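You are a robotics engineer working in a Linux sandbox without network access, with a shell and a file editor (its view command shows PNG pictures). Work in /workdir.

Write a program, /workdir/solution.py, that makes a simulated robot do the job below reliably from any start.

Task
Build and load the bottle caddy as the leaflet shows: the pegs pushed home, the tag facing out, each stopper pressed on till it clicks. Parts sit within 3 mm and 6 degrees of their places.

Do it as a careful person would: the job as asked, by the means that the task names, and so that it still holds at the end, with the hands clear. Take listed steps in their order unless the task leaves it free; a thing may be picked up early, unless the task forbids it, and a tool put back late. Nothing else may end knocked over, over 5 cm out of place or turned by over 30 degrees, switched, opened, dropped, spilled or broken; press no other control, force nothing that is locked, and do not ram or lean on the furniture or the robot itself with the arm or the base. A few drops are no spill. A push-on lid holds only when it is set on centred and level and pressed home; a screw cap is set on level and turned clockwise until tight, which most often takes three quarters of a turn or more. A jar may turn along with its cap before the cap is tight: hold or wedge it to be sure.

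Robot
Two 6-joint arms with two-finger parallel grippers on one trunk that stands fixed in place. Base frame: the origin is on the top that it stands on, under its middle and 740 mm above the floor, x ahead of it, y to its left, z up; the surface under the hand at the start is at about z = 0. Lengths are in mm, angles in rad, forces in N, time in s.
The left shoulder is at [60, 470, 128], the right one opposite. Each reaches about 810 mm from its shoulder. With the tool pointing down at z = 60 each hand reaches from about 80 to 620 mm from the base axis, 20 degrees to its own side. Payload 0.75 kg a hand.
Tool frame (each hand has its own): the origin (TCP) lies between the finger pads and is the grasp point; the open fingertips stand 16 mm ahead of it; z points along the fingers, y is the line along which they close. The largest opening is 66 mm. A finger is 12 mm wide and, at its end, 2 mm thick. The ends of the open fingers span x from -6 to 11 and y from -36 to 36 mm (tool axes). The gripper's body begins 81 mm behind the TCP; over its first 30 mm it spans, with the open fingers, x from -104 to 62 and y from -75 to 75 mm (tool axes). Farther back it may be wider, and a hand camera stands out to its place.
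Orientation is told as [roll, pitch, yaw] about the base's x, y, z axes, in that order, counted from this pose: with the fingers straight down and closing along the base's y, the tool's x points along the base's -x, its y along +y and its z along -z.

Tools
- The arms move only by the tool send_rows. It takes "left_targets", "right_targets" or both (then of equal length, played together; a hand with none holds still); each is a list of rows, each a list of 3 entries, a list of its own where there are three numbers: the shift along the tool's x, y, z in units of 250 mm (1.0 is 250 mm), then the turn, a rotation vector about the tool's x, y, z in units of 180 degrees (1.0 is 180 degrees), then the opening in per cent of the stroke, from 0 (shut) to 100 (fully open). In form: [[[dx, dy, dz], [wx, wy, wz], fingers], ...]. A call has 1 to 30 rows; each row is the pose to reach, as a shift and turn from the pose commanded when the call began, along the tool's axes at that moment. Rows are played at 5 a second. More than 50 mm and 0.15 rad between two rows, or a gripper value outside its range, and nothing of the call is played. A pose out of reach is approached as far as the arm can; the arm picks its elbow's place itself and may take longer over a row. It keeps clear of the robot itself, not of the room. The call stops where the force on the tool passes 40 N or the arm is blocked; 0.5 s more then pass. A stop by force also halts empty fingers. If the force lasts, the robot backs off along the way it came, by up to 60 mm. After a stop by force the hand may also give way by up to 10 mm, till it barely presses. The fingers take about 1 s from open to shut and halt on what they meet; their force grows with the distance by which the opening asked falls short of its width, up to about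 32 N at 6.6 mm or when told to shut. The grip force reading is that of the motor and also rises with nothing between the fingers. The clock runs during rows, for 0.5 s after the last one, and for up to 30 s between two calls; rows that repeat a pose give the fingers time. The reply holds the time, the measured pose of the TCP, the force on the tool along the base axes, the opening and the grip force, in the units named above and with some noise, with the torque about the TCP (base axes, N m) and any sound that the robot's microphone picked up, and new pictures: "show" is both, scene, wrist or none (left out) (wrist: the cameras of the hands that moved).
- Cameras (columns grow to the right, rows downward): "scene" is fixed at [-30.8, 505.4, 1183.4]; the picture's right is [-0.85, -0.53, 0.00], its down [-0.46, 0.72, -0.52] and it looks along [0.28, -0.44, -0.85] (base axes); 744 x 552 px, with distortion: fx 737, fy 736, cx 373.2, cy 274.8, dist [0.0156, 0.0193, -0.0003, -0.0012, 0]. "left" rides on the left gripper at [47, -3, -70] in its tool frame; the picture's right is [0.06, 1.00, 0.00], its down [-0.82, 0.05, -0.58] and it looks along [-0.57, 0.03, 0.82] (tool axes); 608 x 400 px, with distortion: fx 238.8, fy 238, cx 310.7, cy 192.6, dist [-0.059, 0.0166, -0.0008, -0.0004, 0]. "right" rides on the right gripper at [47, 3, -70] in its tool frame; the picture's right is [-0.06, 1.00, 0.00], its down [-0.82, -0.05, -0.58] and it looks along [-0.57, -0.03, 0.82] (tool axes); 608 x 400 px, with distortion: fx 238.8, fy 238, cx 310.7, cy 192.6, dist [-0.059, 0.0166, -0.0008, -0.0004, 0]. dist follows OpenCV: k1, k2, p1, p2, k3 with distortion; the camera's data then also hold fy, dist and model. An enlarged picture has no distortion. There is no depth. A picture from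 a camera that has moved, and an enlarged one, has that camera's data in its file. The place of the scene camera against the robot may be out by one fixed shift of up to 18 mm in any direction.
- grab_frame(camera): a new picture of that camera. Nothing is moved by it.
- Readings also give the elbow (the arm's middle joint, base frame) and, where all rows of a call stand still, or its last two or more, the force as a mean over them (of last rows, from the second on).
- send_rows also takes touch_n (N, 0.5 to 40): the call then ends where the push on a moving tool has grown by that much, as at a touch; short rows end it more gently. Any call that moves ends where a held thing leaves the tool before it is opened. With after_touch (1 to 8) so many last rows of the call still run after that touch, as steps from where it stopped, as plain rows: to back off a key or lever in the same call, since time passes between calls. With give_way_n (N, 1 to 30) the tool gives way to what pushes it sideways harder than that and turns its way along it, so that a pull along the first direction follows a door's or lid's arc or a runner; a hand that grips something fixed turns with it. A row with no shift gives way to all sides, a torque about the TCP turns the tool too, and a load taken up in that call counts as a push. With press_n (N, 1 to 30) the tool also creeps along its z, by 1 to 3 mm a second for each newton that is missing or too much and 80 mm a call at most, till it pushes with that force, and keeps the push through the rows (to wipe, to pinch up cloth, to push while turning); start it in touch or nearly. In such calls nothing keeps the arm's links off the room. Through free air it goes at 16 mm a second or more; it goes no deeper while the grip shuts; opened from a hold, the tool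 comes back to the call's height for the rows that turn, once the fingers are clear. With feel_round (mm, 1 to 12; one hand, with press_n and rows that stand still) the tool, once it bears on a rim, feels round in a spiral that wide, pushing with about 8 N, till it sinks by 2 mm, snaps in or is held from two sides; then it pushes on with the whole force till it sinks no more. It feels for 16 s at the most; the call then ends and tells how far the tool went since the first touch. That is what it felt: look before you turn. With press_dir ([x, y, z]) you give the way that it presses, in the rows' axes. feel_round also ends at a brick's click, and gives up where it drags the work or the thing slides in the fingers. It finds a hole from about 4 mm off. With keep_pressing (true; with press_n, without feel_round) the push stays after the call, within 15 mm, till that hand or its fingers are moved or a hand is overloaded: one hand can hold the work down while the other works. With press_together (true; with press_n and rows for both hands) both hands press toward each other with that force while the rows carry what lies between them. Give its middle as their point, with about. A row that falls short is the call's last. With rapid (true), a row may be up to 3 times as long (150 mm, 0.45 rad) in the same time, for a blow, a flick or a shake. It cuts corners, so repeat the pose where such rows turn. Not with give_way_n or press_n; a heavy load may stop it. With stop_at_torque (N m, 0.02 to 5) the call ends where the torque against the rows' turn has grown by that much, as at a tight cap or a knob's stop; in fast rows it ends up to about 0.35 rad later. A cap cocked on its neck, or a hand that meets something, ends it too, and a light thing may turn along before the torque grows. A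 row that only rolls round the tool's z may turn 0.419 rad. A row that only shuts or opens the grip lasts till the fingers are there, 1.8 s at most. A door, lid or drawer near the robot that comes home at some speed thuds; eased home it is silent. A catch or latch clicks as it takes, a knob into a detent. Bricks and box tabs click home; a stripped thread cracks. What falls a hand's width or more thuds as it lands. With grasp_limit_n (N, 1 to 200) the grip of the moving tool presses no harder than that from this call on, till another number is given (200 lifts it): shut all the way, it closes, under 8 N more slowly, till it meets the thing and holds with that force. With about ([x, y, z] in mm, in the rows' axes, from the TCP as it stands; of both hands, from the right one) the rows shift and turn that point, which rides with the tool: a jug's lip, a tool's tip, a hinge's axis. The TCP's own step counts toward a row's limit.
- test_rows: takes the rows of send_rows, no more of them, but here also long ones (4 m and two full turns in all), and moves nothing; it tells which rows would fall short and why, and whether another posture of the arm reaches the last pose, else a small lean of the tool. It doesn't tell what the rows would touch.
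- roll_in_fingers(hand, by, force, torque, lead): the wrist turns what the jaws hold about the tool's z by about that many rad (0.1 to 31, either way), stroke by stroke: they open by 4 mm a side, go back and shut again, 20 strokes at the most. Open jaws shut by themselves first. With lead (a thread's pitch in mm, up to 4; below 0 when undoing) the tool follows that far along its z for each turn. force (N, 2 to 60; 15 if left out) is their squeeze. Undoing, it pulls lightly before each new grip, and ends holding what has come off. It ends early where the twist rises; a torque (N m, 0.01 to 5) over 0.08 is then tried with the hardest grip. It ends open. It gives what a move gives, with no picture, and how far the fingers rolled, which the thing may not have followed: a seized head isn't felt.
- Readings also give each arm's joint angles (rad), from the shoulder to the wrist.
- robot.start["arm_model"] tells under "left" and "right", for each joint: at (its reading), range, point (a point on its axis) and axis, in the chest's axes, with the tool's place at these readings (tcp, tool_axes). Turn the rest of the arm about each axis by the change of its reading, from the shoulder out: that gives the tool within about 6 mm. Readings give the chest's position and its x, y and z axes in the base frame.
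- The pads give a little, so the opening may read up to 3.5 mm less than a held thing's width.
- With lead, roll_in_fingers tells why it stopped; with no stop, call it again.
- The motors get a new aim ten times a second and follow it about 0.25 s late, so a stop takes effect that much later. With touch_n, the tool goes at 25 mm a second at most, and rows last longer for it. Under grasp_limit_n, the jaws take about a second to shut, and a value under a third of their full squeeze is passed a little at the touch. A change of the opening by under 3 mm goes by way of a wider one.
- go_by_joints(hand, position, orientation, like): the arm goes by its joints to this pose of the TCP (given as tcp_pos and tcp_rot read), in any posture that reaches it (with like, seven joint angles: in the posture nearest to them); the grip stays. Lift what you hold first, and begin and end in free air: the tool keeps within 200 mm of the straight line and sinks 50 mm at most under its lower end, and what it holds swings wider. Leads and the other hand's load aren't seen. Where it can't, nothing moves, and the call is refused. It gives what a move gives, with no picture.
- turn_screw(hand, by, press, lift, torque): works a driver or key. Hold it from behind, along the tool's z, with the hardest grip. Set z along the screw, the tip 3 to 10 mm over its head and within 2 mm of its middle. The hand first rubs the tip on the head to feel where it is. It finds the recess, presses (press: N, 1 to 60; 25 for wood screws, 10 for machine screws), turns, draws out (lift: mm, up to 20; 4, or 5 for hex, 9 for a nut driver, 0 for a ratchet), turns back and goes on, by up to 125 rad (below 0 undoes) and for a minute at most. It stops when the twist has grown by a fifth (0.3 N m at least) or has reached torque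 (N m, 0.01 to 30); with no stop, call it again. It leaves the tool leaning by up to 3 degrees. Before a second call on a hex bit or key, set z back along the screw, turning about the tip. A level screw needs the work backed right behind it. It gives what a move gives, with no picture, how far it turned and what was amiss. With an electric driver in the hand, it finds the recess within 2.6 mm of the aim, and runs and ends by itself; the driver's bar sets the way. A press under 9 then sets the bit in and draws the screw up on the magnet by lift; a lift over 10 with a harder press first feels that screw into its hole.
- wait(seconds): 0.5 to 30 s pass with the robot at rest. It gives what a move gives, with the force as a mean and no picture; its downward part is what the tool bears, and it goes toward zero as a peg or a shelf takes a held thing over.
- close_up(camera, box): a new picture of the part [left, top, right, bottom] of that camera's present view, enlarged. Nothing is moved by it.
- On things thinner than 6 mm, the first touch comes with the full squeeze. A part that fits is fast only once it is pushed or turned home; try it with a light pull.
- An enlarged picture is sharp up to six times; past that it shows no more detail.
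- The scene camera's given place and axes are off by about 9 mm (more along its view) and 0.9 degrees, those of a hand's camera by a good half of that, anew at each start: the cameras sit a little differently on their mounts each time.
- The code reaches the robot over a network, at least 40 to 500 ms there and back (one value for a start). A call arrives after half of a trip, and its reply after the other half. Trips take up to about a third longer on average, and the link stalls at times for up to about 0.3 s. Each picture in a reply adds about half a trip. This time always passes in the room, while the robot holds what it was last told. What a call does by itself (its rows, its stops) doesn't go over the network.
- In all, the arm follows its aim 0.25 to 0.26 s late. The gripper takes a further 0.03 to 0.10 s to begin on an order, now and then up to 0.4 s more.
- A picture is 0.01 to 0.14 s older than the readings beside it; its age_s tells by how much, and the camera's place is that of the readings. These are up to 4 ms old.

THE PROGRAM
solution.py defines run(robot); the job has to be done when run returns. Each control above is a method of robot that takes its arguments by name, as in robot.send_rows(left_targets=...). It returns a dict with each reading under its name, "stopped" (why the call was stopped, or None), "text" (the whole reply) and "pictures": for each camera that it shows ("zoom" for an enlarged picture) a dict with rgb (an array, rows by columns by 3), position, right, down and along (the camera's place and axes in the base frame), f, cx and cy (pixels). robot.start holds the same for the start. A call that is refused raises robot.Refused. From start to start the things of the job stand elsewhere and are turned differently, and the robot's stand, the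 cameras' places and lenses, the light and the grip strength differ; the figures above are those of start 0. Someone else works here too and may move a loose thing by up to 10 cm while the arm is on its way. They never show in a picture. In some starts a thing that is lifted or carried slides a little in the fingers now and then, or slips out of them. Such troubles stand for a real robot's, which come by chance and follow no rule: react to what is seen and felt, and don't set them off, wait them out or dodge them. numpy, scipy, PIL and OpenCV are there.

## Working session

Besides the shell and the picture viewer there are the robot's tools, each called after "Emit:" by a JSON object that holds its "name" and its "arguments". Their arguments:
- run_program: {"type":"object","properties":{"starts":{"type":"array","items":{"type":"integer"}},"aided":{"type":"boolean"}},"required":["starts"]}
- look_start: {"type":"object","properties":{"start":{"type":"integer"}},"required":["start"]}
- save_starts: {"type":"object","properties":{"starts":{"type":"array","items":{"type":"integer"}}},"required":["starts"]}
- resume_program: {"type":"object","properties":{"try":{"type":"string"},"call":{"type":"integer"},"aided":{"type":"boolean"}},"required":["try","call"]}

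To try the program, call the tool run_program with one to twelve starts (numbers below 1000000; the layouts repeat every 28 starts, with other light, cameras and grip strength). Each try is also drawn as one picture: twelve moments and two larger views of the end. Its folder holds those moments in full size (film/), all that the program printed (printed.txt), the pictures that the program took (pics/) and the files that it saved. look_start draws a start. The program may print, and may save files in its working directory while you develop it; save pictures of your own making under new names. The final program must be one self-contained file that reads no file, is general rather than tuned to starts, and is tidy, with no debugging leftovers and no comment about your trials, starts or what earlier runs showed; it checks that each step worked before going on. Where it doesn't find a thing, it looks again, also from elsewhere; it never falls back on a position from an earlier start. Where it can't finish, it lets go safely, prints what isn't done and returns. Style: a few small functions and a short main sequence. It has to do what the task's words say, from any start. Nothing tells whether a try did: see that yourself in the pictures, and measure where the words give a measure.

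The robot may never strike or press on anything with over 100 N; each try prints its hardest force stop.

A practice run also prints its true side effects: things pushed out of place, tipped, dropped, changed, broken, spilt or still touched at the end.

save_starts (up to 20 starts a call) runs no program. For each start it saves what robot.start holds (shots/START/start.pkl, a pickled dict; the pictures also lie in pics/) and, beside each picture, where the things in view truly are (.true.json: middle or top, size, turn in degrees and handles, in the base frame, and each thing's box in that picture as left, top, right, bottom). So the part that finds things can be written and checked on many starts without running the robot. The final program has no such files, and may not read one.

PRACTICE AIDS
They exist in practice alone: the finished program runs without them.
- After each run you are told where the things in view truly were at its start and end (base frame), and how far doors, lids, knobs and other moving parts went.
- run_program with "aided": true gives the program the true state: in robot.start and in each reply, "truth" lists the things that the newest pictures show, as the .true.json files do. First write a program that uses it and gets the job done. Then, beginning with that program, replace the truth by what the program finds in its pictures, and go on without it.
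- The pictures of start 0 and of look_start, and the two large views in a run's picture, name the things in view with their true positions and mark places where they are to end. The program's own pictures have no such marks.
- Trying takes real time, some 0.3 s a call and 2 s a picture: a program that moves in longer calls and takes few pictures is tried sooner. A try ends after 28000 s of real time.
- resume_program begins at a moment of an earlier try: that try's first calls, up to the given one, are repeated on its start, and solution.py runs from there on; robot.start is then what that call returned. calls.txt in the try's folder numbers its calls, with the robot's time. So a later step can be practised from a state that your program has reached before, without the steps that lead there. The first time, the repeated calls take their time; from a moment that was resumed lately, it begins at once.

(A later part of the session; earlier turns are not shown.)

```bash
cd /workdir && cat src/f_arm.py src/g_look.py; cat dev/m_all.py dev/m_common.py dev/ev.py fin.sh brief.sh
```

```text
# ---------------------------------------------------------------- an arm and its camera

FINGER_OUTLINE = np.array([(17.9, 23.9, -33.7), (8.1, 1.5, 16), (8.1, -0.1, 15.9), (-2, -0.1, 16), (-20.1, 4.95, -34)])
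FINGER_HULLS = [[(8.5, -0.5, 16.5), (8.5, 2, 16.5), (-2.5, -0.5, 16.5), (-27, 5, -50), (-27, 30, -50),
                 (22, 4, -45), (21, 30, -45)],
                [(x, y, z) for x, z in ((24, -40), (30, -44), (33, -52), (30, -68), (-27, -50), (-20, -70))
                 for y in (4, 31)]]
SLACK = np.array([3.5, 12, 4, 2.5, 2.5, 2.5]) / 1000
STIFFNESS = np.array([70, 280, 320, 90, 140, 30]) * 1000
STRIDE = np.array([34, 34, 26, 16, 16, 9])
PAD = shift(3, 0, 11)
DROOP = np.array([0, -15, -11, 0, 0, 0]) / 1000
LEAD = 52.0  # an aim much farther than this from the tool is dropped by the robot


def finger_points(points, width, side):
    return np.add(points, (0, width / 2, 0)) * (1, side, 1)


class Linkage(Frame):
    """The tool as seen from the shoulder; its errors are those of the joints' readings."""

    def __init__(self, parent):
        super().__init__(np.eye(4), parent)
        self.joints, self.offsets = np.zeros(6), np.zeros(6)

    def effects(self):
        return adjoint(self.parent.pose) @ joint_effects(self.joints + self.offsets, np.zeros(3))

    def correct(self, error):
        self.offsets = self.offsets + error
        self.local = chain(self.joints + self.offsets)[6]

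    def spread(self, doubt, axes=None):
        return np.diag(doubt) * DEG


class Arm(Frame):
    """One arm; its pose is that of the tool."""

    def __init__(self, robot, side, world):
        self.robot, self.side, self.world, self.partner = robot, side, world, None
        self.shoulder = shift(60, 470 if side == "left" else -470, 128)
        self.base = world.loosen(Frame(self.shoulder), (1, 1, 1.5, 0.25, 0.25, 0))
        super().__init__(np.eye(4), world.loosen(Linkage(self.base), (1, 0.5, 0.4, 2.6, 1.8, 2.7)))
        self.note(robot.start)
        self.aim, self.sense, self.sag = self.joints, np.zeros(6), DROOP
        self.opening, self.touching, self.anchored, self.failed_takes = STROKE, False, False, []
        self.lens = View(robot.start["pictures"][side])
        self.mount = inverse(self.read) @ self.lens.told
        self.camera = world.loosen(Frame(self.mount, self), (5, 4, 7, 0.5, 0.5, 0.5), self.pose @ self.mount)

    @property
    def joints(self):
        return self.parent.joints

    @property
    def load(self):
        return next((thing for thing in self.world.things if thing.parent is self), None)

    @property
    def halted(self):
        return bool(self.reply["stopped"]) or "out of reach" in self.reply["text"]

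    def note(self, reply):
        read = shift(*reply[self.side + "_tcp_pos"])
        read[:3, :3] = Rotation.from_euler("xyz", reply[self.side + "_tcp_rot"]).as_matrix() @ DOWN[:3, :3]
        self.reply, self.width = reply, reply[self.side + "_gripper_width"]
        self.note_pose(read)

    def note_pose(self, read):
        """Take a new reading; what was learnt of the arm's error at the old posture fades."""
        joints = posture(inverse(self.shoulder) @ read)
        keep = np.exp(-norm(joints - self.joints))
        self.read, self.parent.joints = read, joints
        self.parent.correct(0)
        self.local = from_twist(keep * to_twist(self.local))
        self.world.loosen(self, np.repeat([0.6, 0.22], 3) * np.sqrt(1 - keep ** 2), keep=keep)

    def call(self, control, **arguments):
        try:
            reply = control(**arguments)
        except self.robot.Refused as refusal:
            self.give_up_aim()
            raise Trouble(f"the robot refused a move: {refusal}") from refusal
        self.note(reply)
        self.partner.note(reply)
        self.world.heard += re.findall(r"\b(snap|pop)\b", reply["text"])
        return reply

    def view(self, picture):
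        view = View(picture, self.camera).recalled()
        for hull, side in itertools.product(FINGER_HULLS, (1, -1)):
            corners = view.project(apply(self.pose, finger_points(hull, self.width, side)))
            cv2.fillConvexPoly(view.free, cv2.convexHull(np.clip(corners, -3e4, 3e4).astype(np.int32)), 0)
        self.partner.mask(view)
        return view

    def mask(self, view):
        """Mark what this arm hides in another camera's view."""
        centres, radii = self.balls(self.joints)
        centres = centres - view.pose[:3, 3]
        rows, columns = view.free.shape
        rays = unit(view.rays(np.dstack(np.meshgrid(np.arange(2, columns, 4), np.arange(2, rows, 4)))))
        hidden = (rays @ centres.T > np.sqrt(abs((centres ** 2).sum(1) - (1.1 * radii + 3) ** 2))).any(2)
        view.free *= cv2.resize(1 - hidden.astype(np.uint8), (columns, rows), interpolation=cv2.INTER_NEAREST)

    def zoom(self, points, margin):
        """An enlarged view of the points with so many mm around them."""
        local = apply(inverse(self.camera.pose), points)
        flat = local[:, :2] / np.maximum(local[:, 2:], 20)
        pixels = self.lens.centre + self.lens.f * flat / (1 + 0.045 * (flat ** 2).sum(1, keepdims=True))
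        size = np.array(self.lens.free.shape[::-1])
        low, high = np.clip([pixels.min(0), pixels.max(0)], 0, size)
        half = size / 2 * np.clip(((high - low + 2 * margin * self.lens.f / local[:, 2].mean()) / size).max(), 0.17, 1)
        middle = np.clip((low + high) / 2, half, size - half)
        box = np.round(np.r_[middle - half, middle + half]).astype(int).tolist()
        return self.view(self.robot.close_up(camera=self.side, box=box)["pictures"]["zoom"])

    def finger_edges(self, view, fingers, others):
        line = np.concatenate([np.linspace(a, b, int(norm(b - a)) + 2, endpoint=False)
                               for a, b in zip(FINGER_OUTLINE, FINGER_OUTLINE[1:])])
        parts = []
        for side in (1, -1):
            points = apply(fingers.pose, finger_points(line, self.width, side))
            pixels = view.project(points)
            parts.append((points[:-1], pixels[:-1], unit(np.diff(pixels, axis=0)) @ [[0, side], [-side, 0]]))
        points, pixels, normals = (np.concatenate(column) for column in zip(*parts))
        keep = view.shows(pixels)
        return points[keep], pixels[keep], normals[keep], np.tile([0.4, 0, 0], (keep.sum(), 1))

    def find_fingers(self, pictures):
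        """Learn how the camera sits on the hand from the dark outline that all these pictures share."""
        grey = np.percentile([picture["rgb"].max(2) for picture in pictures], 60, axis=0)
        view = self.view({**pictures[-1], "rgb": np.dstack([grey] * 3)})
        fingers = Thing("fingers", None, np.eye(4), self)
        view.free[3:-3, 3:-3] = 1
        match = self.world.match(view, fingers, edges=self.finger_edges)
        if match.share > 0.6:
            self.world.learn(view, fingers, match.found.pose, match.weight, match.pull)

    def postures(self, tools):
        return posture(inverse(self.base.pose) @ tools @ inverse(self.local)) - self.parent.offsets

    def balls(self, joints, opening=None, load=None):
        """Centres and radii of the balls that cover the arm and its load, a (shape, grip) pair."""
        frames = [self.base.pose @ frame for frame in chain(joints + self.parent.offsets)]
        links = [(frames[6], hand_balls(self.width if opening is None else opening)),
                 (frames[2], np.array([(0, 0, z, 38.0) for z in range(0, 280, 45)])),
                 (frames[1], np.array([(-z / 6, 0, z, 42.0) for z in range(170, 290, 55)]))]
        if load is not None:
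            links.append((frames[6] @ load[1], shape_balls(load[0])))
        centres = [ball[:, :3] @ np.swapaxes(frame[..., :3, :3], -1, -2) + frame[..., None, :3, 3]
                   for frame, ball in links]
        return np.concatenate(centres, -2), np.concatenate([ball[:, 3] for _, ball in links])

    def room(self, joints, opening=None, load=None, ignore=(), partner=True):
        """For each posture, the least gap between the arm and the things."""
        centres, radii = self.balls(joints, opening, load)
        gap = np.min([gaps(thing, centres) for thing in self.world.things
                      if thing.parent is not self and thing not in ignore], axis=0)
        if partner:
            theirs, sizes = self.partner.balls(self.partner.joints)
            gap = np.minimum(gap, (norm(centres[..., None, :] - theirs[12:], axis=-1) - sizes[12:]).min(-1) - 12)
        return np.minimum((gap - radii).min(-1), foot_gap(joints) + 12)

    def upright(self, path):
        """The path with the wrist bent so that the load doesn't tilt on the way, and how far it still swings out."""
        tools, load = chain(path)[6], self.load
        ups = (tools[:, :3, :3] @ unit(np.linspace(tools[0, 2, :3], tools[-1, 2, :3], len(path)))[..., None])[..., 0]
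        wrists = tools @ shift(z=-HAND)
        tilts = unit(np.cross(ups, UP)) * np.arccos(np.clip(ups[:, 2:], -1, 1))
        wrists[:, :3, :3] = Rotation.from_rotvec(tilts).as_matrix() @ wrists[:, :3, :3]
        level = np.clip(posture(wrists @ shift(z=HAND)), np.minimum(LOWEST, path), np.maximum(HIGHEST, path))
        lever = norm(apply(load.local, load.shape.bounds.mean(0)) - PAD[:3, 3])
        if lever < 40 or abs(np.diff(level, axis=0)).max() > 0.3:
            level = path
        return level, lever * norm((chain(level)[6] - wrists)[:, 2, :3], axis=1).max()

    def route(self, goal):
        """A path of postures to the goal that keeps clear of everything."""
        load = self.load and (self.load.shape, self.load.local)
        opening = max(self.width, self.opening)
        start_room, goal_room = self.room(np.array([self.joints, goal]), opening, load)

        def rated(vias):
            stops, swing = [self.joints, *vias, goal], 0
            path = np.concatenate([np.linspace(a, b, int(norm((b - a) * STRIDE)) + 2)
                                   for a, b in zip(stops, stops[1:])])
            if load:
                path, swing = self.upright(path)
                stops = path[::-2][::-1]
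            wanted = np.minimum(start_room + 3 * norm((path - path[0]) * STRIDE, axis=1),
                                goal_room + 3 * norm((path - goal) * STRIDE, axis=1))
            lack = np.maximum(np.minimum(35, wanted - 3) - self.room(path, opening, load), 0)
            cramp = max(0, min(0, *joint_room(path[[0, -1]])) - joint_room(path).min())
            return lack.max() + lack.mean() + max(0, swing - 12) / 3 + 100 * cramp, vias, [*stops[1:-1], goal]

        best = rated([])
        for attempt in range(300):
            if best[0] < 1 + attempt / 50:
                break
            if attempt < 30 or attempt % 4 == 0 or not len(best[1]):
                vias = [self.raised(end, min(attempt / 20, 1.5)) for end in (self.joints, goal)]
                vias = vias if attempt % 3 else [np.mean(vias, axis=0)]
            else:
                change = CHANCE.normal(size=np.shape(best[1])) * CHANCE.uniform(0, 2.5, (len(best[1]), 1)) / STRIDE
                vias = np.clip(best[1] + change, LOWEST, HIGHEST)
            best = cheapest([best, rated(vias)])
        if best[0] > 22:
            raise Trouble(f"the {self.side} arm finds no free way")
        return best[2]

    @staticmethod
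    def raised(joints, boldness):
        tool = chain(joints)[6]
        lifted = shift(z=max(0, CHANCE.uniform(70, 250 + 60 * boldness) - tool[2, 3])) @ tool
        for inward in np.arange(0, 0.7, 0.05):
            via = posture(shift(*-inward * tool[:2, 3]) @ lifted)
            if joint_room(via) > 0 and abs(via[5] - joints[5]) < 2:
                break
        return np.clip(via + boldness * CHANCE.normal(size=6) * 0.2, LOWEST, HIGHEST)

    def anchor(self):
        """Make the robot's commanded pose equal to the aim that is kept here, as it is not after a halt."""
        tool, self.sag = shift(z=9) @ self.read, DROOP
        with suppress(Trouble):
            self.call(self.robot.go_by_joints, hand=self.side, position=tool[:3, 3].tolist(),
                      orientation=Rotation.from_matrix((tool @ DOWN)[:3, :3]).as_euler("xyz").tolist(),
                      like=list(self.reply[self.side + "_joint angles"]))
            self.aim, self.sense, self.anchored = posture(inverse(self.shoulder) @ tool), np.zeros(6), not self.halted

    def give_up_aim(self):
        self.aim, self.sense, self.anchored = self.joints, np.zeros(6), False

    def row(self, origin, aim):
        """Take on a new aim; the row that leads there in a call that began at the origin."""
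        self.sense, self.aim = np.clip(self.sense + (aim - self.aim) / SLACK, -1, 1), aim
        twist = to_twist(inverse(chain(origin)[6]) @ chain(aim)[6])
        return [(twist[:3] / 250).tolist(), (twist[3:] / np.pi).tolist(), 100 * self.opening / STROKE]

    def play(self, stops, pace=1.0, rest=0, **options):
        """Send the aim through the postures; returns the reply."""
        path, before = [], self.joints
        for a, b in zip([self.aim] + list(stops), stops):
            poses = chain(np.linspace(a, b, 21))[6]
            steps = np.array([to_twist(inverse(p) @ q) for p, q in zip(poses, poses[1:])])
            size = 20 * max(norm(steps[:, :3], axis=1).max() / 48, norm(steps[:, 3:], axis=1).max() / 0.145)
            path += list(np.linspace(a, b, int(size / pace) + 2)[1:])
        path += path[-1:] * rest
        while path:
            origin, rows = self.aim, []
            while path and len(rows) < 30 and (not rows or norm(rows[-1][1]) < 0.9):
                rows.append(self.row(origin, path.pop(0)))
            reply = self.call(self.robot.send_rows, **{self.side + "_targets": rows}, **options)
            if self.halted:
                self.give_up_aim()
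                return reply
        if not self.touching:
            trust = min(1, 0.4 + 10 * norm(self.joints - before))
            self.sag = self.sag + trust * (self.aim - self.joints - SLACK * self.sense - self.sag)
            self.anchored &= abs(self.sag - DROOP).max() < 0.04
        return reply

    def travel(self, tool, pace=1.0):
        """Go to a tool pose by a free way, and come to rest."""
        goal = self.postures(tool)
        if joint_room(goal) < -0.15:
            raise Trouble(f"the {self.side} arm can't reach there")
        if not self.anchored:
            self.anchor()
        reply = self.play([stop + DROOP for stop in self.route(goal)], pace, rest=1)
        if abs(self.joints - goal).max() > 0.15:
            raise Trouble(f"the {self.side} arm was held up on its way: {reply['stopped']}")

    def glide(self, tool, speed=80, **options):
        """Go to a tool pose in a straight line, at so many mm a second."""
        twist = to_twist(inverse(self.pose) @ tool)
        count = int(5 * max(norm(twist[:3]), 200 * norm(twist[3:])) / speed) + 1
        self.follow([self.pose @ from_twist(twist * (k + 1) / count) for k in range(count)], **options)

    def follow(self, tools, **options):
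        """Go through tool poses, five a second, making up for the joints' sag and slack."""
        line = self.postures(np.array([self.pose] + tools))
        if joint_room(line[1:]).min() < min(-0.12, joint_room(line[0])) or abs(np.diff(line, axis=0)).max() > 1:
            raise Trouble(f"the {self.side} arm can't reach there")
        sense, stops = self.sense, []
        for before, joints in zip(line, line[1:]):
            sense = np.clip(sense + (joints - before) / 0.003, -1, 1)
            stops.append(joints + self.sag + SLACK * sense)
        if "out of reach" in self.play(stops, **options)["text"]:
            raise Trouble(f"the {self.side} arm falls short")

    @contextmanager
    def in_touch(self):
        """Keep the allowance for sag as it is, so that what the hand meets isn't taken for sag."""
        self.touching = True
        try:
            yield
        finally:
            self.touching = False

    def onward(self, tool, way, step, blocked=0.0):
        """The aim a step on along way and nearer to the line through a tool pose; a blocked step adds 3 N instead."""
        miss = (0.5 - 0.3 * blocked) * self.miss(tool, PAD[:3, 3])
        miss[:3] += way * (step * (1 - blocked) - miss[:3] @ way)
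        miss[3:] = np.clip(miss[3:], -0.05, 0.05)
        effects = joint_effects(self.joints, apply(self.parent.local, PAD[:3, 3]))
        aim = self.aim + np.linalg.solve(effects, miss) + 3 * blocked * way @ effects[:3] / STIFFNESS
        return self.joints + (aim - self.joints) * LEAD / max(LEAD, self.lead(aim))

    def lead(self, aim):
        """How far an aim lies from where the tool has got to."""
        return norm((chain(aim)[6] - chain(self.joints)[6])[:3, 3])

    def miss(self, tool, point):
        """The shift of a point, given in the tool's axes, and the turn that are left to reach a tool pose."""
        return np.r_[apply(tool, point) - apply(self.pose, point), to_twist(tool @ inverse(self.pose))[3:]]

    def settle(self, tool, allowed, axes=None, point=(0, 0, 0), tries=6):
        """Nudge the arm till the point is within so many mm and degrees along the axes; the shoulder is spared."""
        axes = (tool if axes is None else axes)[:3, :3]
        scale = np.kron(np.eye(2), axes.T) / (allowed * np.repeat([1, DEG], 3))[:, None]
        for attempt in range(tries + 1):
            miss = scale @ self.miss(tool, point)
            if abs(miss).max() < 1 or attempt == tries or self.halted:
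                return abs(miss).max()
            effects = scale @ joint_effects(self.joints + self.parent.offsets, apply(self.parent.local, point))
            step = np.linalg.solve(effects.T @ effects + np.diag([15, 120, 20, 40, 40, 15]) ** 2, effects.T @ miss)
            sense = np.clip(self.sense + step / 0.002, -1, 1)
            self.play([self.aim + 0.8 * step + SLACK * (sense - self.sense)])

    def open(self, width, **options):
        self.opening = float(np.clip(width, 0, STROKE))
        return self.play([self.aim], **options)


# ---------------------------------------------------------------- choosing where to look from and how to grip

SIGHT_LINE = shift(47, 0, -70) @ turn(y=-10 * DEG)
HOVER = 70.0


def aiming(eye, spot, roll):
    """The tool pose that shows a spot in the part of the picture which the fingers leave free."""
    along = unit(np.subtract(spot, eye))
    lean = turn(*unit(np.cross(-UP, along)) * np.arccos(-along[2]))
    return shift(*eye) @ lean @ turn(z=roll) @ DOWN @ inverse(SIGHT_LINE)


def park(arm):
    home = arm.shoulder @ shift(230, 0, 200) @ DOWN
    if norm((home - arm.pose)[:3, 3]) > 50:
        arm.travel(home)


def strain(arm, tools, opening=None, ignore=(), partner=False, least=2.0):
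    """How awkward each tool pose is; without end if it is out of reach or too near to something."""
    joints = arm.postures(tools)
    spare = joint_room(joints)
    cost = np.full(spare.shape, np.inf)
    if (spare > 0).any():
        room = arm.room(joints[spare > 0], opening, ignore=ignore, partner=partner) - least
        cost[spare > 0] = np.where(room > 0, np.exp(-abs(room) / 6) + np.exp(-spare[spare > 0] / 0.2), np.inf)
    tried = sum(np.exp(-norm((joints - failed) * STRIDE, axis=-1) / 8) for failed in arm.failed_takes)
    return cost + 0.8 * tried + 4 / (1 + np.exp(foot_gap(joints) / 5))


def view_from_aside(arm, points, wanted=None, distance=300, steepness=0.25):
    """Bring the camera to where it sees the points freely, if possible along one of the wanted directions."""
    spot = np.mean(points, axis=0)
    ways = unit(CHANCE.normal(size=(1300, 3)))
    ways = ways[ways[:, 2] > steepness]
    stretch = 0.85 + CHANCE.exponential(0.35, len(ways))
    eyes = spot + ways * distance * stretch[:, None]
    rolls = np.arctan2(-ways[:, 1], -ways[:, 0]) + CHANCE.normal(size=len(ways)) * ways[:, 2] ** 4 * 2
    tools = np.array([aiming(eye, spot, roll) for eye, roll in zip(eyes, rolls)])
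    cost = strain(arm, tools, partner=True, least=25) + 0.15 * norm(arm.postures(tools) - arm.joints, axis=1)
    cost += 4 * np.maximum(stretch - 1.25, 0)
    if wanted is not None:
        cost += 6 * (1 - (ways @ np.transpose(wanted)).max(1))
    centres, radii = arm.partner.balls(arm.partner.joints)
    best = np.argsort(cost)[:30]
    for k in best:
        rays = points - eyes[k]
        nearest = eyes[k] + np.clip((centres - eyes[k]) @ rays.T / (rays ** 2).sum(1), 0, 1)[..., None] * rays
        hidden = (norm(nearest - centres[:, None], axis=2) < radii[:, None] + 3).any(0)
        for thing in arm.world.things:
            if gaps(thing, points).min() > 3:
                hidden |= thing.shape.cast(apply(inverse(thing.pose), eyes[k]), rays @ thing.pose[:3, :3])[0] < 1
        cost[k] += 8 * hidden.mean()
    if not np.isfinite(cost.min()):
        raise Trouble(f"the {arm.side} camera can't get a view")
    arm.travel(tools[best[np.argmin(cost[best])]])
    if arm.opening < STROKE and not arm.load:
        arm.open(STROKE)


def survey(arm):
    """Pictures of the arm's half of the table from high above."""
    side, pictures = np.sign(arm.shoulder[1, 3]), []
    for eye, spot, roll in (((300, 470, 410), (300, 500), -90), ((320, 330, 410), (320, 320), -90),
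                            ((280, 230, 420), (280, 150), -90), ((280, 130, 410), (290, 0), -90),
                            ((170, 150, 410), (140, 150), 0), ((200, 260, 430), (320, 170), 0),
                            ((290, 130, 420), (500, 190), 10)):
        tool = aiming(np.multiply(eye, (1, side, 1)), (spot[0], side * spot[1], 0), side * roll * DEG)
        pictures.append(arm.play([arm.postures(tool)], rest=2, show="wrist")["pictures"][arm.side])
    park(arm)
    return pictures
_run,_do,_stock,_survey,_ov,_print=run,do_step,take_stock,survey,overhead_view,print
def print(*a,**k):
    if not k: say('TROUBLE',*a)
    _print(*a,**k)
def run(robot):
    global do_step,take_stock,survey,overhead_view
    robot=Counted(robot); P=[]; N=[0]
    def resume():
        arms,parts=load('/workdir/runs/%s/step%d.ck'%RESUME,robot); w=arms[0].world; c,=w.all(CADDY); N[0]=RESUME[1]; spy_on(robot)
        for s,p in zip(BUILDING+LOADING+CLOSING,parts): s.part=p
        try:
            for st in [s for s in BUILDING+farthest_first(LOADING,arms[1],c)+farthest_first(CLOSING,arms[1],c) if not s.part][:globals().get('STEPS',99)]: do_step(arms,st,c)
            square_pegs(arms,c)
        except (Trouble,Lost) as e: print('Stopped',e)
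        retire(arms)
    def survey(a): P.append(_survey(a)); return P[-1]
    def overhead_view(arms):
        v=_ov(arms)
        if P: pickle.dump(({**robot.start,'parked':1,'pictures':{**robot.start['pictures'],**robot.last['pictures']}},*P,[]),open('survey.pkl','wb')); P.clear()
        return v
    def take_stock(arms):
        real=find
        def f(w,v,fam): ok=real(w,v,fam); say('found' if ok else 'LOOK not found',fam[0].name,fam[0].middle.round(),'%.2f'%MERIT[0],len(v)); return ok
        globals()['find']=f; _stock(arms); pickle.dump([(t.name,t.pose,t.middle) for t in arms[0].world.things],open('stock.pkl','wb')); spy_on(robot)
        if globals().get('ONLY_STOCK'): raise Lost('only stock')
    def do_step(arms,st,c):
        say('==',N[0],st.name,robot.n,'cpu %.0f'%time.process_time()); arms[0].world.seat=st.seat; save(f'step{N[0]}',robot,(arms,[s.part for s in BUILDING+LOADING+CLOSING])); N[0]+=1
        _do(arms,st,c)
    resume() if robot.start['time_s']>5 else _run(robot); say('== end',robot.n,'cpu %.0f'%time.process_time())
    if 'truth' in robot.start:
        T={}
        for c in ('scene','left','right'): T.update({(t['name'],*t['centre']):t for t in robot.grab_frame(camera=c).get('truth',[])})
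        say('FINAL',*['%s:%s'%(t['name'].split()[-1][:3],t['tilt']) for t in T.values()])
MERIT=[0]
def _climb(s,*a,real=Sketch.climb):
    r=real(s,*a); MERIT[0]=r[1] if len(a[0])>1 else MERIT[0]; return r
Sketch.climb=_climb
def errors(w,TT):
    out=[]
    for t in w.things[5:]:
        C=[o for o in TT if o.shape is t.shape]
        if not C: continue
        o=min(C,key=lambda o:norm(o.middle-t.middle)); a=np.arccos(np.clip(o.pose[:3,2]@t.pose[:3,2],-1,1))/DEG if len(t.shape.profile) else norm(tw(inverse(o.pose)@t.pose)[3:])
        out.append((t.name,norm(o.middle-t.middle),a))
    return out
def spy_on(robot):
    obs=World.observe; play=Arm.play; settle=Arm.settle; match=World.match; N=[0,None,False]; M=[]; K=set(robot.start)|{'truth'}
    def rel(w,t):
        if t.shape in BOTTLES.values() and isinstance(t.parent,Thing): return 'at %s'%(t.local[:2,3]-np.sign(t.local[:2,3])*(33.5,36.5)).round(1)
        if not(isinstance(t.parent,Arm) and hasattr(w,'seat')) or t.shape is CADDY or not w.all(CADDY): return ''
        D=inverse(w.all(CADDY)[0].pose@w.seat)@t.pose
        return 'rel %s'%tw(max(D@KINDS[t.shape].turns,key=np.trace)).round(1)
    def matched(w,v,t,*a,**k):
        m=match(w,v,t,*a,**k); M.append((m,tw(inverse(t.pose)@m.found.pose))); return m
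    def observe(w,v,t,*a,**k):
        M.clear(); ok=obs(w,v,t,*a,**k); m,d=max(M,key=lambda x:x[0].share)
        if getattr(v,'quiet',0): return ok
        if N[1] is not v: N[0]+=1; N[1]=v; v.seen=[]
        v.seen.append(t); snap('%03d'%N[0],v,v.seen,w)
        say(f'o{N[0]} c{robot.n} {t.name[-7:]}',*[f'{x.share:.2f}' for x,_ in M],f'/{m.count} s{getattr(m,"surprise",0):.1f}',d.round(1),'' if ok else 'NOT SEEN',rel(w,t)); return ok
    def played(a,*x,**k):
        r=play(a,*x,**k)
        if set(r)-K: say('KEYS',{q:r[q] for q in set(r)-K}); K.update(r)
        extra=[l for l in r['text'].split('\n') if not l.startswith(('left_','right_','chest','time_s','left joints','right joints','picture','stops so'))]
        if extra or a.touching and not N[2]: say(f'c{robot.n} F',np.round(r[a.side+'_wrist_force']),rel(a.world,a.load) if a.load else '',*['EXTRA '+e[:150] for e in extra]); pickle.dump((robot.n,a.side,a.aim,a.joints,a.sag,r.get(a.side+'_mean force')),open('touch.pkl','ab'))
        return r
    def settled(a,*x,**k):
        n=robot.n; N[2]=True; e=settle(a,*x,**k); N[2]=False; say(f'settle {e:.1f} in {robot.n-n}'); return e
    World.observe=observe; World.match=matched; Arm.play=played; Arm.settle=settled
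    def told(name,show):
        f=globals()[name]
        def g(*a,**k): say(name.upper(),*show(*a)); return f(*a,**k)
        globals()[name]=g
    mt=move_together
    def moved(aims,rows):
        mt(aims,rows)
        for a in aims: say(f'c{robot.n} P',np.round(a.reply.get(a.side+'_mean force',[0,0,0])),rel(a.world,a.load) if a.load else apply(inverse(a.world.all(CADDY)[0].pose)@a.pose,(3,0,16)).round(1),a.world.heard or '','EXTRA '+str(a.reply['stopped'] or re.findall('.*out of reach.*',a.reply['text'])) if a.halted else '')
    globals()['move_together']=moved
    ms=measure
    def measured(a,st,c,**k):
        D=ms(a,st,c,**k); say('RESULT',st.part.name,tw(D).round(1),a[0].world.heard,*['TRUE %s tilt %s yaw %s z %s'%(t['name'][-6:],t['tilt'],t['yaw'],t['foot_top_z']) for t in robot.last.get('truth',[]) if st.name in t['name'] and norm(st.part.middle-t['centre'])<25]); return D
    globals()['measure']=measured
    told('braced',lambda a,c,s:(a.side,s)); told('let_go',lambda a,*r:(a.load.name,'tool y in caddy',(inverse(a.world.all(CADDY)[0].pose)@a.pose)[:2,1].round(1),(inverse(a.world.all(CADDY)[0].pose@a.world.seat)@a.load.pose)[:3,3].round(1)))
    told('press_down',lambda *a:()); told('set_aside',lambda *a:()); told('look_for',lambda a,t:(t.name,t.middle.round(),'c%d'%robot.n))
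    told('put_down',lambda a,p:(a.side,a.load.name,p[:3,3].round(),p[2,2]))
    told('take',lambda a,t,*r:(a.side,t.name,t.middle.round(),'c%d'%robot.n))
    told('shift_caddy',lambda c,a,g,wd,m:(a.side,g[:3,3].round(),(m/[1,1,DEG]).round()))
# lines: start caddy(x y yaw) divider(x y) handle(x y) brown brown green green
import sys,numpy as np
for l in sys.stdin:
    v=np.array(l.split(),float); a=np.radians(v[3]); R=np.array([[np.cos(a),-np.sin(a)],[np.sin(a),np.cos(a)]])
    c=(v[1:3]+R@(0,3.8)+v[4:6]+v[6:8])/3; B=(v[8:].reshape(-1,2)-c)@R; off=B-np.sign(B)*(33.5,36.5)
    print(int(v[0]),'colours ok' if list(np.sign(B).prod(1))==[1,1,-1,-1] else 'WRONG',np.linalg.norm(off,axis=1).round(1))
#!/bin/bash
for d in runs/$1*; do echo "$d $(grep FINAL $d/log.txt | tr ' ' '\n' | grep -E '^(peg|div|boa|tag|bot|sto|cad)' | grep -vE ':0(\.[0-9])?$' | tr '\n' ' ')"; done
#!/bin/bash
for d in "$@"; do echo "## $d"; grep -E "^(==|RESULT|TROUBLE|SHIFT|PUT|MOVED|PRESS|LOOK)|NOT SEEN|EXTRA" $d/log.txt | sed 's/rel \[.*\] *EXTRA/EXTRA/' | cut -c1-130 | awk '{k=$0; gsub(/[-0-9. ]/,"",k); if(k!=p)print; p=k}'; done
```

```bash
cd /workdir && ls runs | grep -E '^03[05]' | tr '\n' ' '; grep -n "family\|\.parent" src/h_find.py src/c_vision.py src/a_geometry.py src/b_shapes.py; sed -n '/^== 12/,/^== end/p' runs/035_start265/log.txt | head -60 | cut -c1-170
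```

```text
030_start242 030_start253 030_start254 030_start255 030_start256 030_start257 030_start258 030_start259 030_start261 030_start262 030_start263 030_start264 035_start257 035_start258 035_start265 035_start266 035_start267 035_start268 035_start269 035_start271 035_start272 035_start273 035_start274 035_start275 src/h_find.py:61:    def __init__(self, family):
src/h_find.py:62:        corners = apply(inverse(family[0].pose), np.concatenate([thing.corners for thing in family]))
src/h_find.py:64:        self.power = 1 if family[0].shape is LEAFLET_FOOT else 3
src/h_find.py:65:        self.points, self.colours = (np.array(column) for column in zip(*(self.from_side(family, way) for way in WAYS)))
src/h_find.py:67:    def from_side(self, family, way):
src/h_find.py:68:        across, pose, cell = unit(np.cross(way, UP)), family[0].pose, norm(self.sizes) / 30 + 0.2
src/h_find.py:71:        depth, colours = cast_things(family, apply(pose, eye), rays @ pose[:3, :3].T)
src/h_find.py:111:def confirm(world, sightings, family, pose):
src/h_find.py:113:    thing, former, things = family[0], family[0].local, world.things
src/h_find.py:114:    world.things = things + [part for part in family if part not in things]
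src/h_find.py:120:    seen = [world.observe(view.recalled(), part) for view, _, score in sightings if score > 0.2 for part in family]
src/h_find.py:127:def find(world, views, family):
src/h_find.py:129:    thing, sketch = family[0], Sketch(family)
src/h_find.py:130:    known = [other for other in world.things if other not in (world.room, *family)]
src/h_find.py:141:        if confirm(world, sightings, family, pose):
src/h_find.py:182:def search(arms, views, family, tries=6):
src/h_find.py:184:    world, thing, former = arms[0].world, family[0], family[0].pose
src/h_find.py:186:        found = find(world, views, family)
src/h_find.py:194:        others = [other for other in world.things if other not in (world.room, *family)]
src/h_find.py:210:    arms, thing = [arm, arm.partner], thing.parent or thing
src/h_find.py:212:    if not search(arms, views, arm.world.family(thing)):
src/h_find.py:224:        if thing.parent is None and bare[rows, columns].sum() > (0.6 if thing.shape is PEG else 0.3) * len(points):
src/h_find.py:239:    for family in families:
src/h_find.py:240:        needed = family[0].shape not in (STRIP, LEAFLET_FOOT)
src/h_find.py:241:        if not search(arms, views, family, 8 if needed else 1) and needed:
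src/h_find.py:242:            raise Lost(f"a {family[0].name} can't be found")
src/h_find.py:244:    things = [thing for family in families for thing in family if thing in world.things]
src/h_find.py:246:        world.loosen(thing, 0 if thing.parent else SPOTTED)
src/c_vision.py:33:        arm = self.camera.parent
src/a_geometry.py:98:        self.local, self.parent = local, parent
src/a_geometry.py:102:        return self.local if self.parent is None else self.parent.pose @ self.local
== 12 stopper 623 cpu 105
TAKE right white stopper [ 385. -454. 14.] c624
o152 c628 stopper 0.16 0.94 /104 s1.7 [-5.8 3. -0.6 0. 0.1 -0. ]  
o153 c630 stopper 0.96 /107 s0.8 [ 0.1 0.2 -0.5 -0. -0. -0. ]  
settle 0.7 in 0
c633 F [ 3. -1. 5.] 
o154 c635 stopper 0.92 /72 s0.6 [ 0.2 -0.3 -0.3 0.7 0.5 -0. ]  rel [ 449.1 -89.3 -151.9 -0.1 -0.5 -4. ]
o155 c638 caddy 0.95 /182 s0.8 [-0.4 0.2 -0. -0.1 -0. -0.2]  
o156 c640 caddy 0.97 /121 s0.3 [-0.5 0.5 0.4 0.1 -0. -0.1]  
o156 c640 bottle 0.89 /137 s1.3 [-0.6 0.1 0.8 -0.2 -0. -0.1]  at [1. 0.7]
o156 c640 stopper 0.70 0.67 0.67 /64 s0.6 [-0.4 0.3 0.4 -0.8 -0.2 -0.1]  rel [ 1.3 -2.1 63.3 1.1 0.2 0.5]
o157 c641 caddy 0.96 /181 s1.2 [ 1.5 -0.2 -0.2 -0.1 -0.1 0.1]  
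o157 c641 bottle 0.81 /150 s1.9 [-1.4 0.4 0.4 0.2 0.4 0. ]  at [0. 0.1]
o157 c641 stopper 0.93 /46 s1.4 [ 0.3 -0.6 -0.4 0.8 0.2 0. ]  rel [ 0.4 -2.9 63.6 0.8 0. 0.3]
o158 c643 caddy 0.98 /121 s0.2 [-0. -0.1 0.1 0. -0. -0.1]  
o158 c643 bottle 0.88 /136 s1.1 [ 0. -0.2 0.4 -0.1 0. -0. ]  at [0.4 0.2]
o158 c643 stopper 0.89 /71 s2.7 [ 0.3 -0. -2.5 -1.5 0.1 -0.1]  rel [-0.1 4.1 38.9 1.4 0.2 -0.2]
o159 c644 caddy 0.94 /180 s1.0 [ 0.3 -0.7 -0.1 -0. -0.1 0. ]  
o159 c644 bottle 0.80 /151 s0.9 [-0.7 0.1 -0. 0.1 0.1 -0. ]  at [ 0.1 -0.2]
o159 c644 stopper 0.31 0.85 /54 s0.6 [ 0. -0.2 2.1 1.9 1. 0.1]  rel [ 0.2 4.6 37.8 -0.5 -0.9 -0.4]
settle 0.7 in 1
c647 F [11. 19. 5.] rel [-0.3 1.1 5.2 -0.2 0.1 0.1]
c648 P [11. 18. 5.] rel [-0.7 1.2 3.1 -0.1 0.2 0.1]  
c649 P [10. 18. 6.] rel [-0.7 1.3 1. 0. 0.2 0.1]  
c650 P [10. 17. 7.] rel [-0.2 1.1 0.5 0.5 0.1 0.1]  
c651 P [6. 9. 4.] rel [-0.3 1. 0.5 0.7 0.2 0.1]  
c652 P [ 6. 10. 7.] rel [ 0.4 0.6 -0.4 0.6 -0. 0.2] ['snap'] 
c653 P [ 6. 11. 4.] rel [ 0.7 0.1 -0.2 0.5 -0.1 0.1] ['snap'] 
LET_GO white stopper tool y in caddy [-0.9 -0.5] [ 0.7 0.1 -0.2]
c654 F [ 2. 2. -0.] rel [ 1.1 0.7 0.1 0.6 -0.1 0.1]
o160 c656 caddy 0.00 0.00 0.00 /0 s0.0 [0. 0. 0. 0. 0. 0.] NOT SEEN 
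o160 c656 bottle 0.70 /63 s1.4 [ 0.2 0.5 0.2 0. -0.2 0. ]  at [ 0. -0.1]
o160 c656 stopper 0.99 /95 s1.0 [-0.3 0.1 -0.5 0.7 -0.8 -0. ]  
RESULT white stopper [-0.4 0.1 -0.7 0.7 -0.8 0. ] ['snap'] TRUE topper tilt 0 yaw 104.0 z [177.0, 205.0]
TAKE left peg [333. 111. 67.] c656
o161 c660 caddy 1.00 /102 s0.9 [-0.1 0.1 -0.4 0.1 0. 0.2]  
o161 c660 peg 0.38 /94 s2.9 [ 0.8 -1.9 0.3 -0.2 -0. 0.1] NOT SEEN 
o162 c662 caddy 0.94 /62 s0.7 [ 0.3 0. -0.4 -0.1 0. -0.1]  
o162 c662 peg 0.39 /80 s3.0 [ 0.7 -1.9 0.2 -0.3 0. 0.1] NOT SEEN 
settle 1.2 in 3
c668 F [ 4. -5. 2.] 
LET_GO peg tool y in caddy [0. 1.] [-120.5 35.7 -109.7]
c669 F [ 3. -4. 1.] rel [-121.2 35.9 -110.6 0.2 86.5 -0. ]
TAKE right peg [379. -30. 67.] c670
o163 c674 caddy 0.98 /85 s0.6 [-0.7 -0.2 0. -0. 0.1 0. ]  
o163 c674 peg 0.26 /92 s1.6 [ 0.2 -0.2 -0.7 -0.4 -0. -0.1] NOT SEEN 
o164 c676 caddy 0.98 /61 s1.0 [-0.4 -0.4 -0.1 -0.1 0.1 0. ]  
o164 c676 peg 0.24 /80 s1.3 [ 0.1 -0.2 -0.6 -0.3 -0. -0.2] NOT SEEN 
settle 1.0 in 0
c679 F [-4. -4. 2.] 
LET_GO peg tool y in caddy [ 0. -1.] [ 53.5 36.9 -109.7]
c680 F [7. 6. 3.] rel [ 53.3 37.2 -109.6 123.2 0.2 -131.1]
o165 c685 caddy 1.00 /187 s1.0 [ 0.7 -0.1 0.2 -0. -0.2 -0.1]  
o165 c685 peg 0.95 /92 s1.4 [-1. 0.3 -1.2 0.2 0. 1. ]  
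RESULT peg [ 1.2 0.3 -0.4 0.2 -3.5 1. ] ['snap'] TRUE ng peg tilt 3 yaw -73.0 z [57.0, 78.0]
o166 c689 caddy 0.98 /247 s0.6 [-0.7 -0. 0.2 0. 0.2 0. ]  
o166 c689 peg 0.84 /86 s1.1 [ 0.6 0.3 -0.2 0.3 -0. 2.3]  
RESULT peg [ 1.3 0.4 -0.6 0. -3.5 2.6] ['snap'] TRUE ng peg tilt 4 yaw 107.0 z [57.0, 78.0]
== end 690 cpu 111
```

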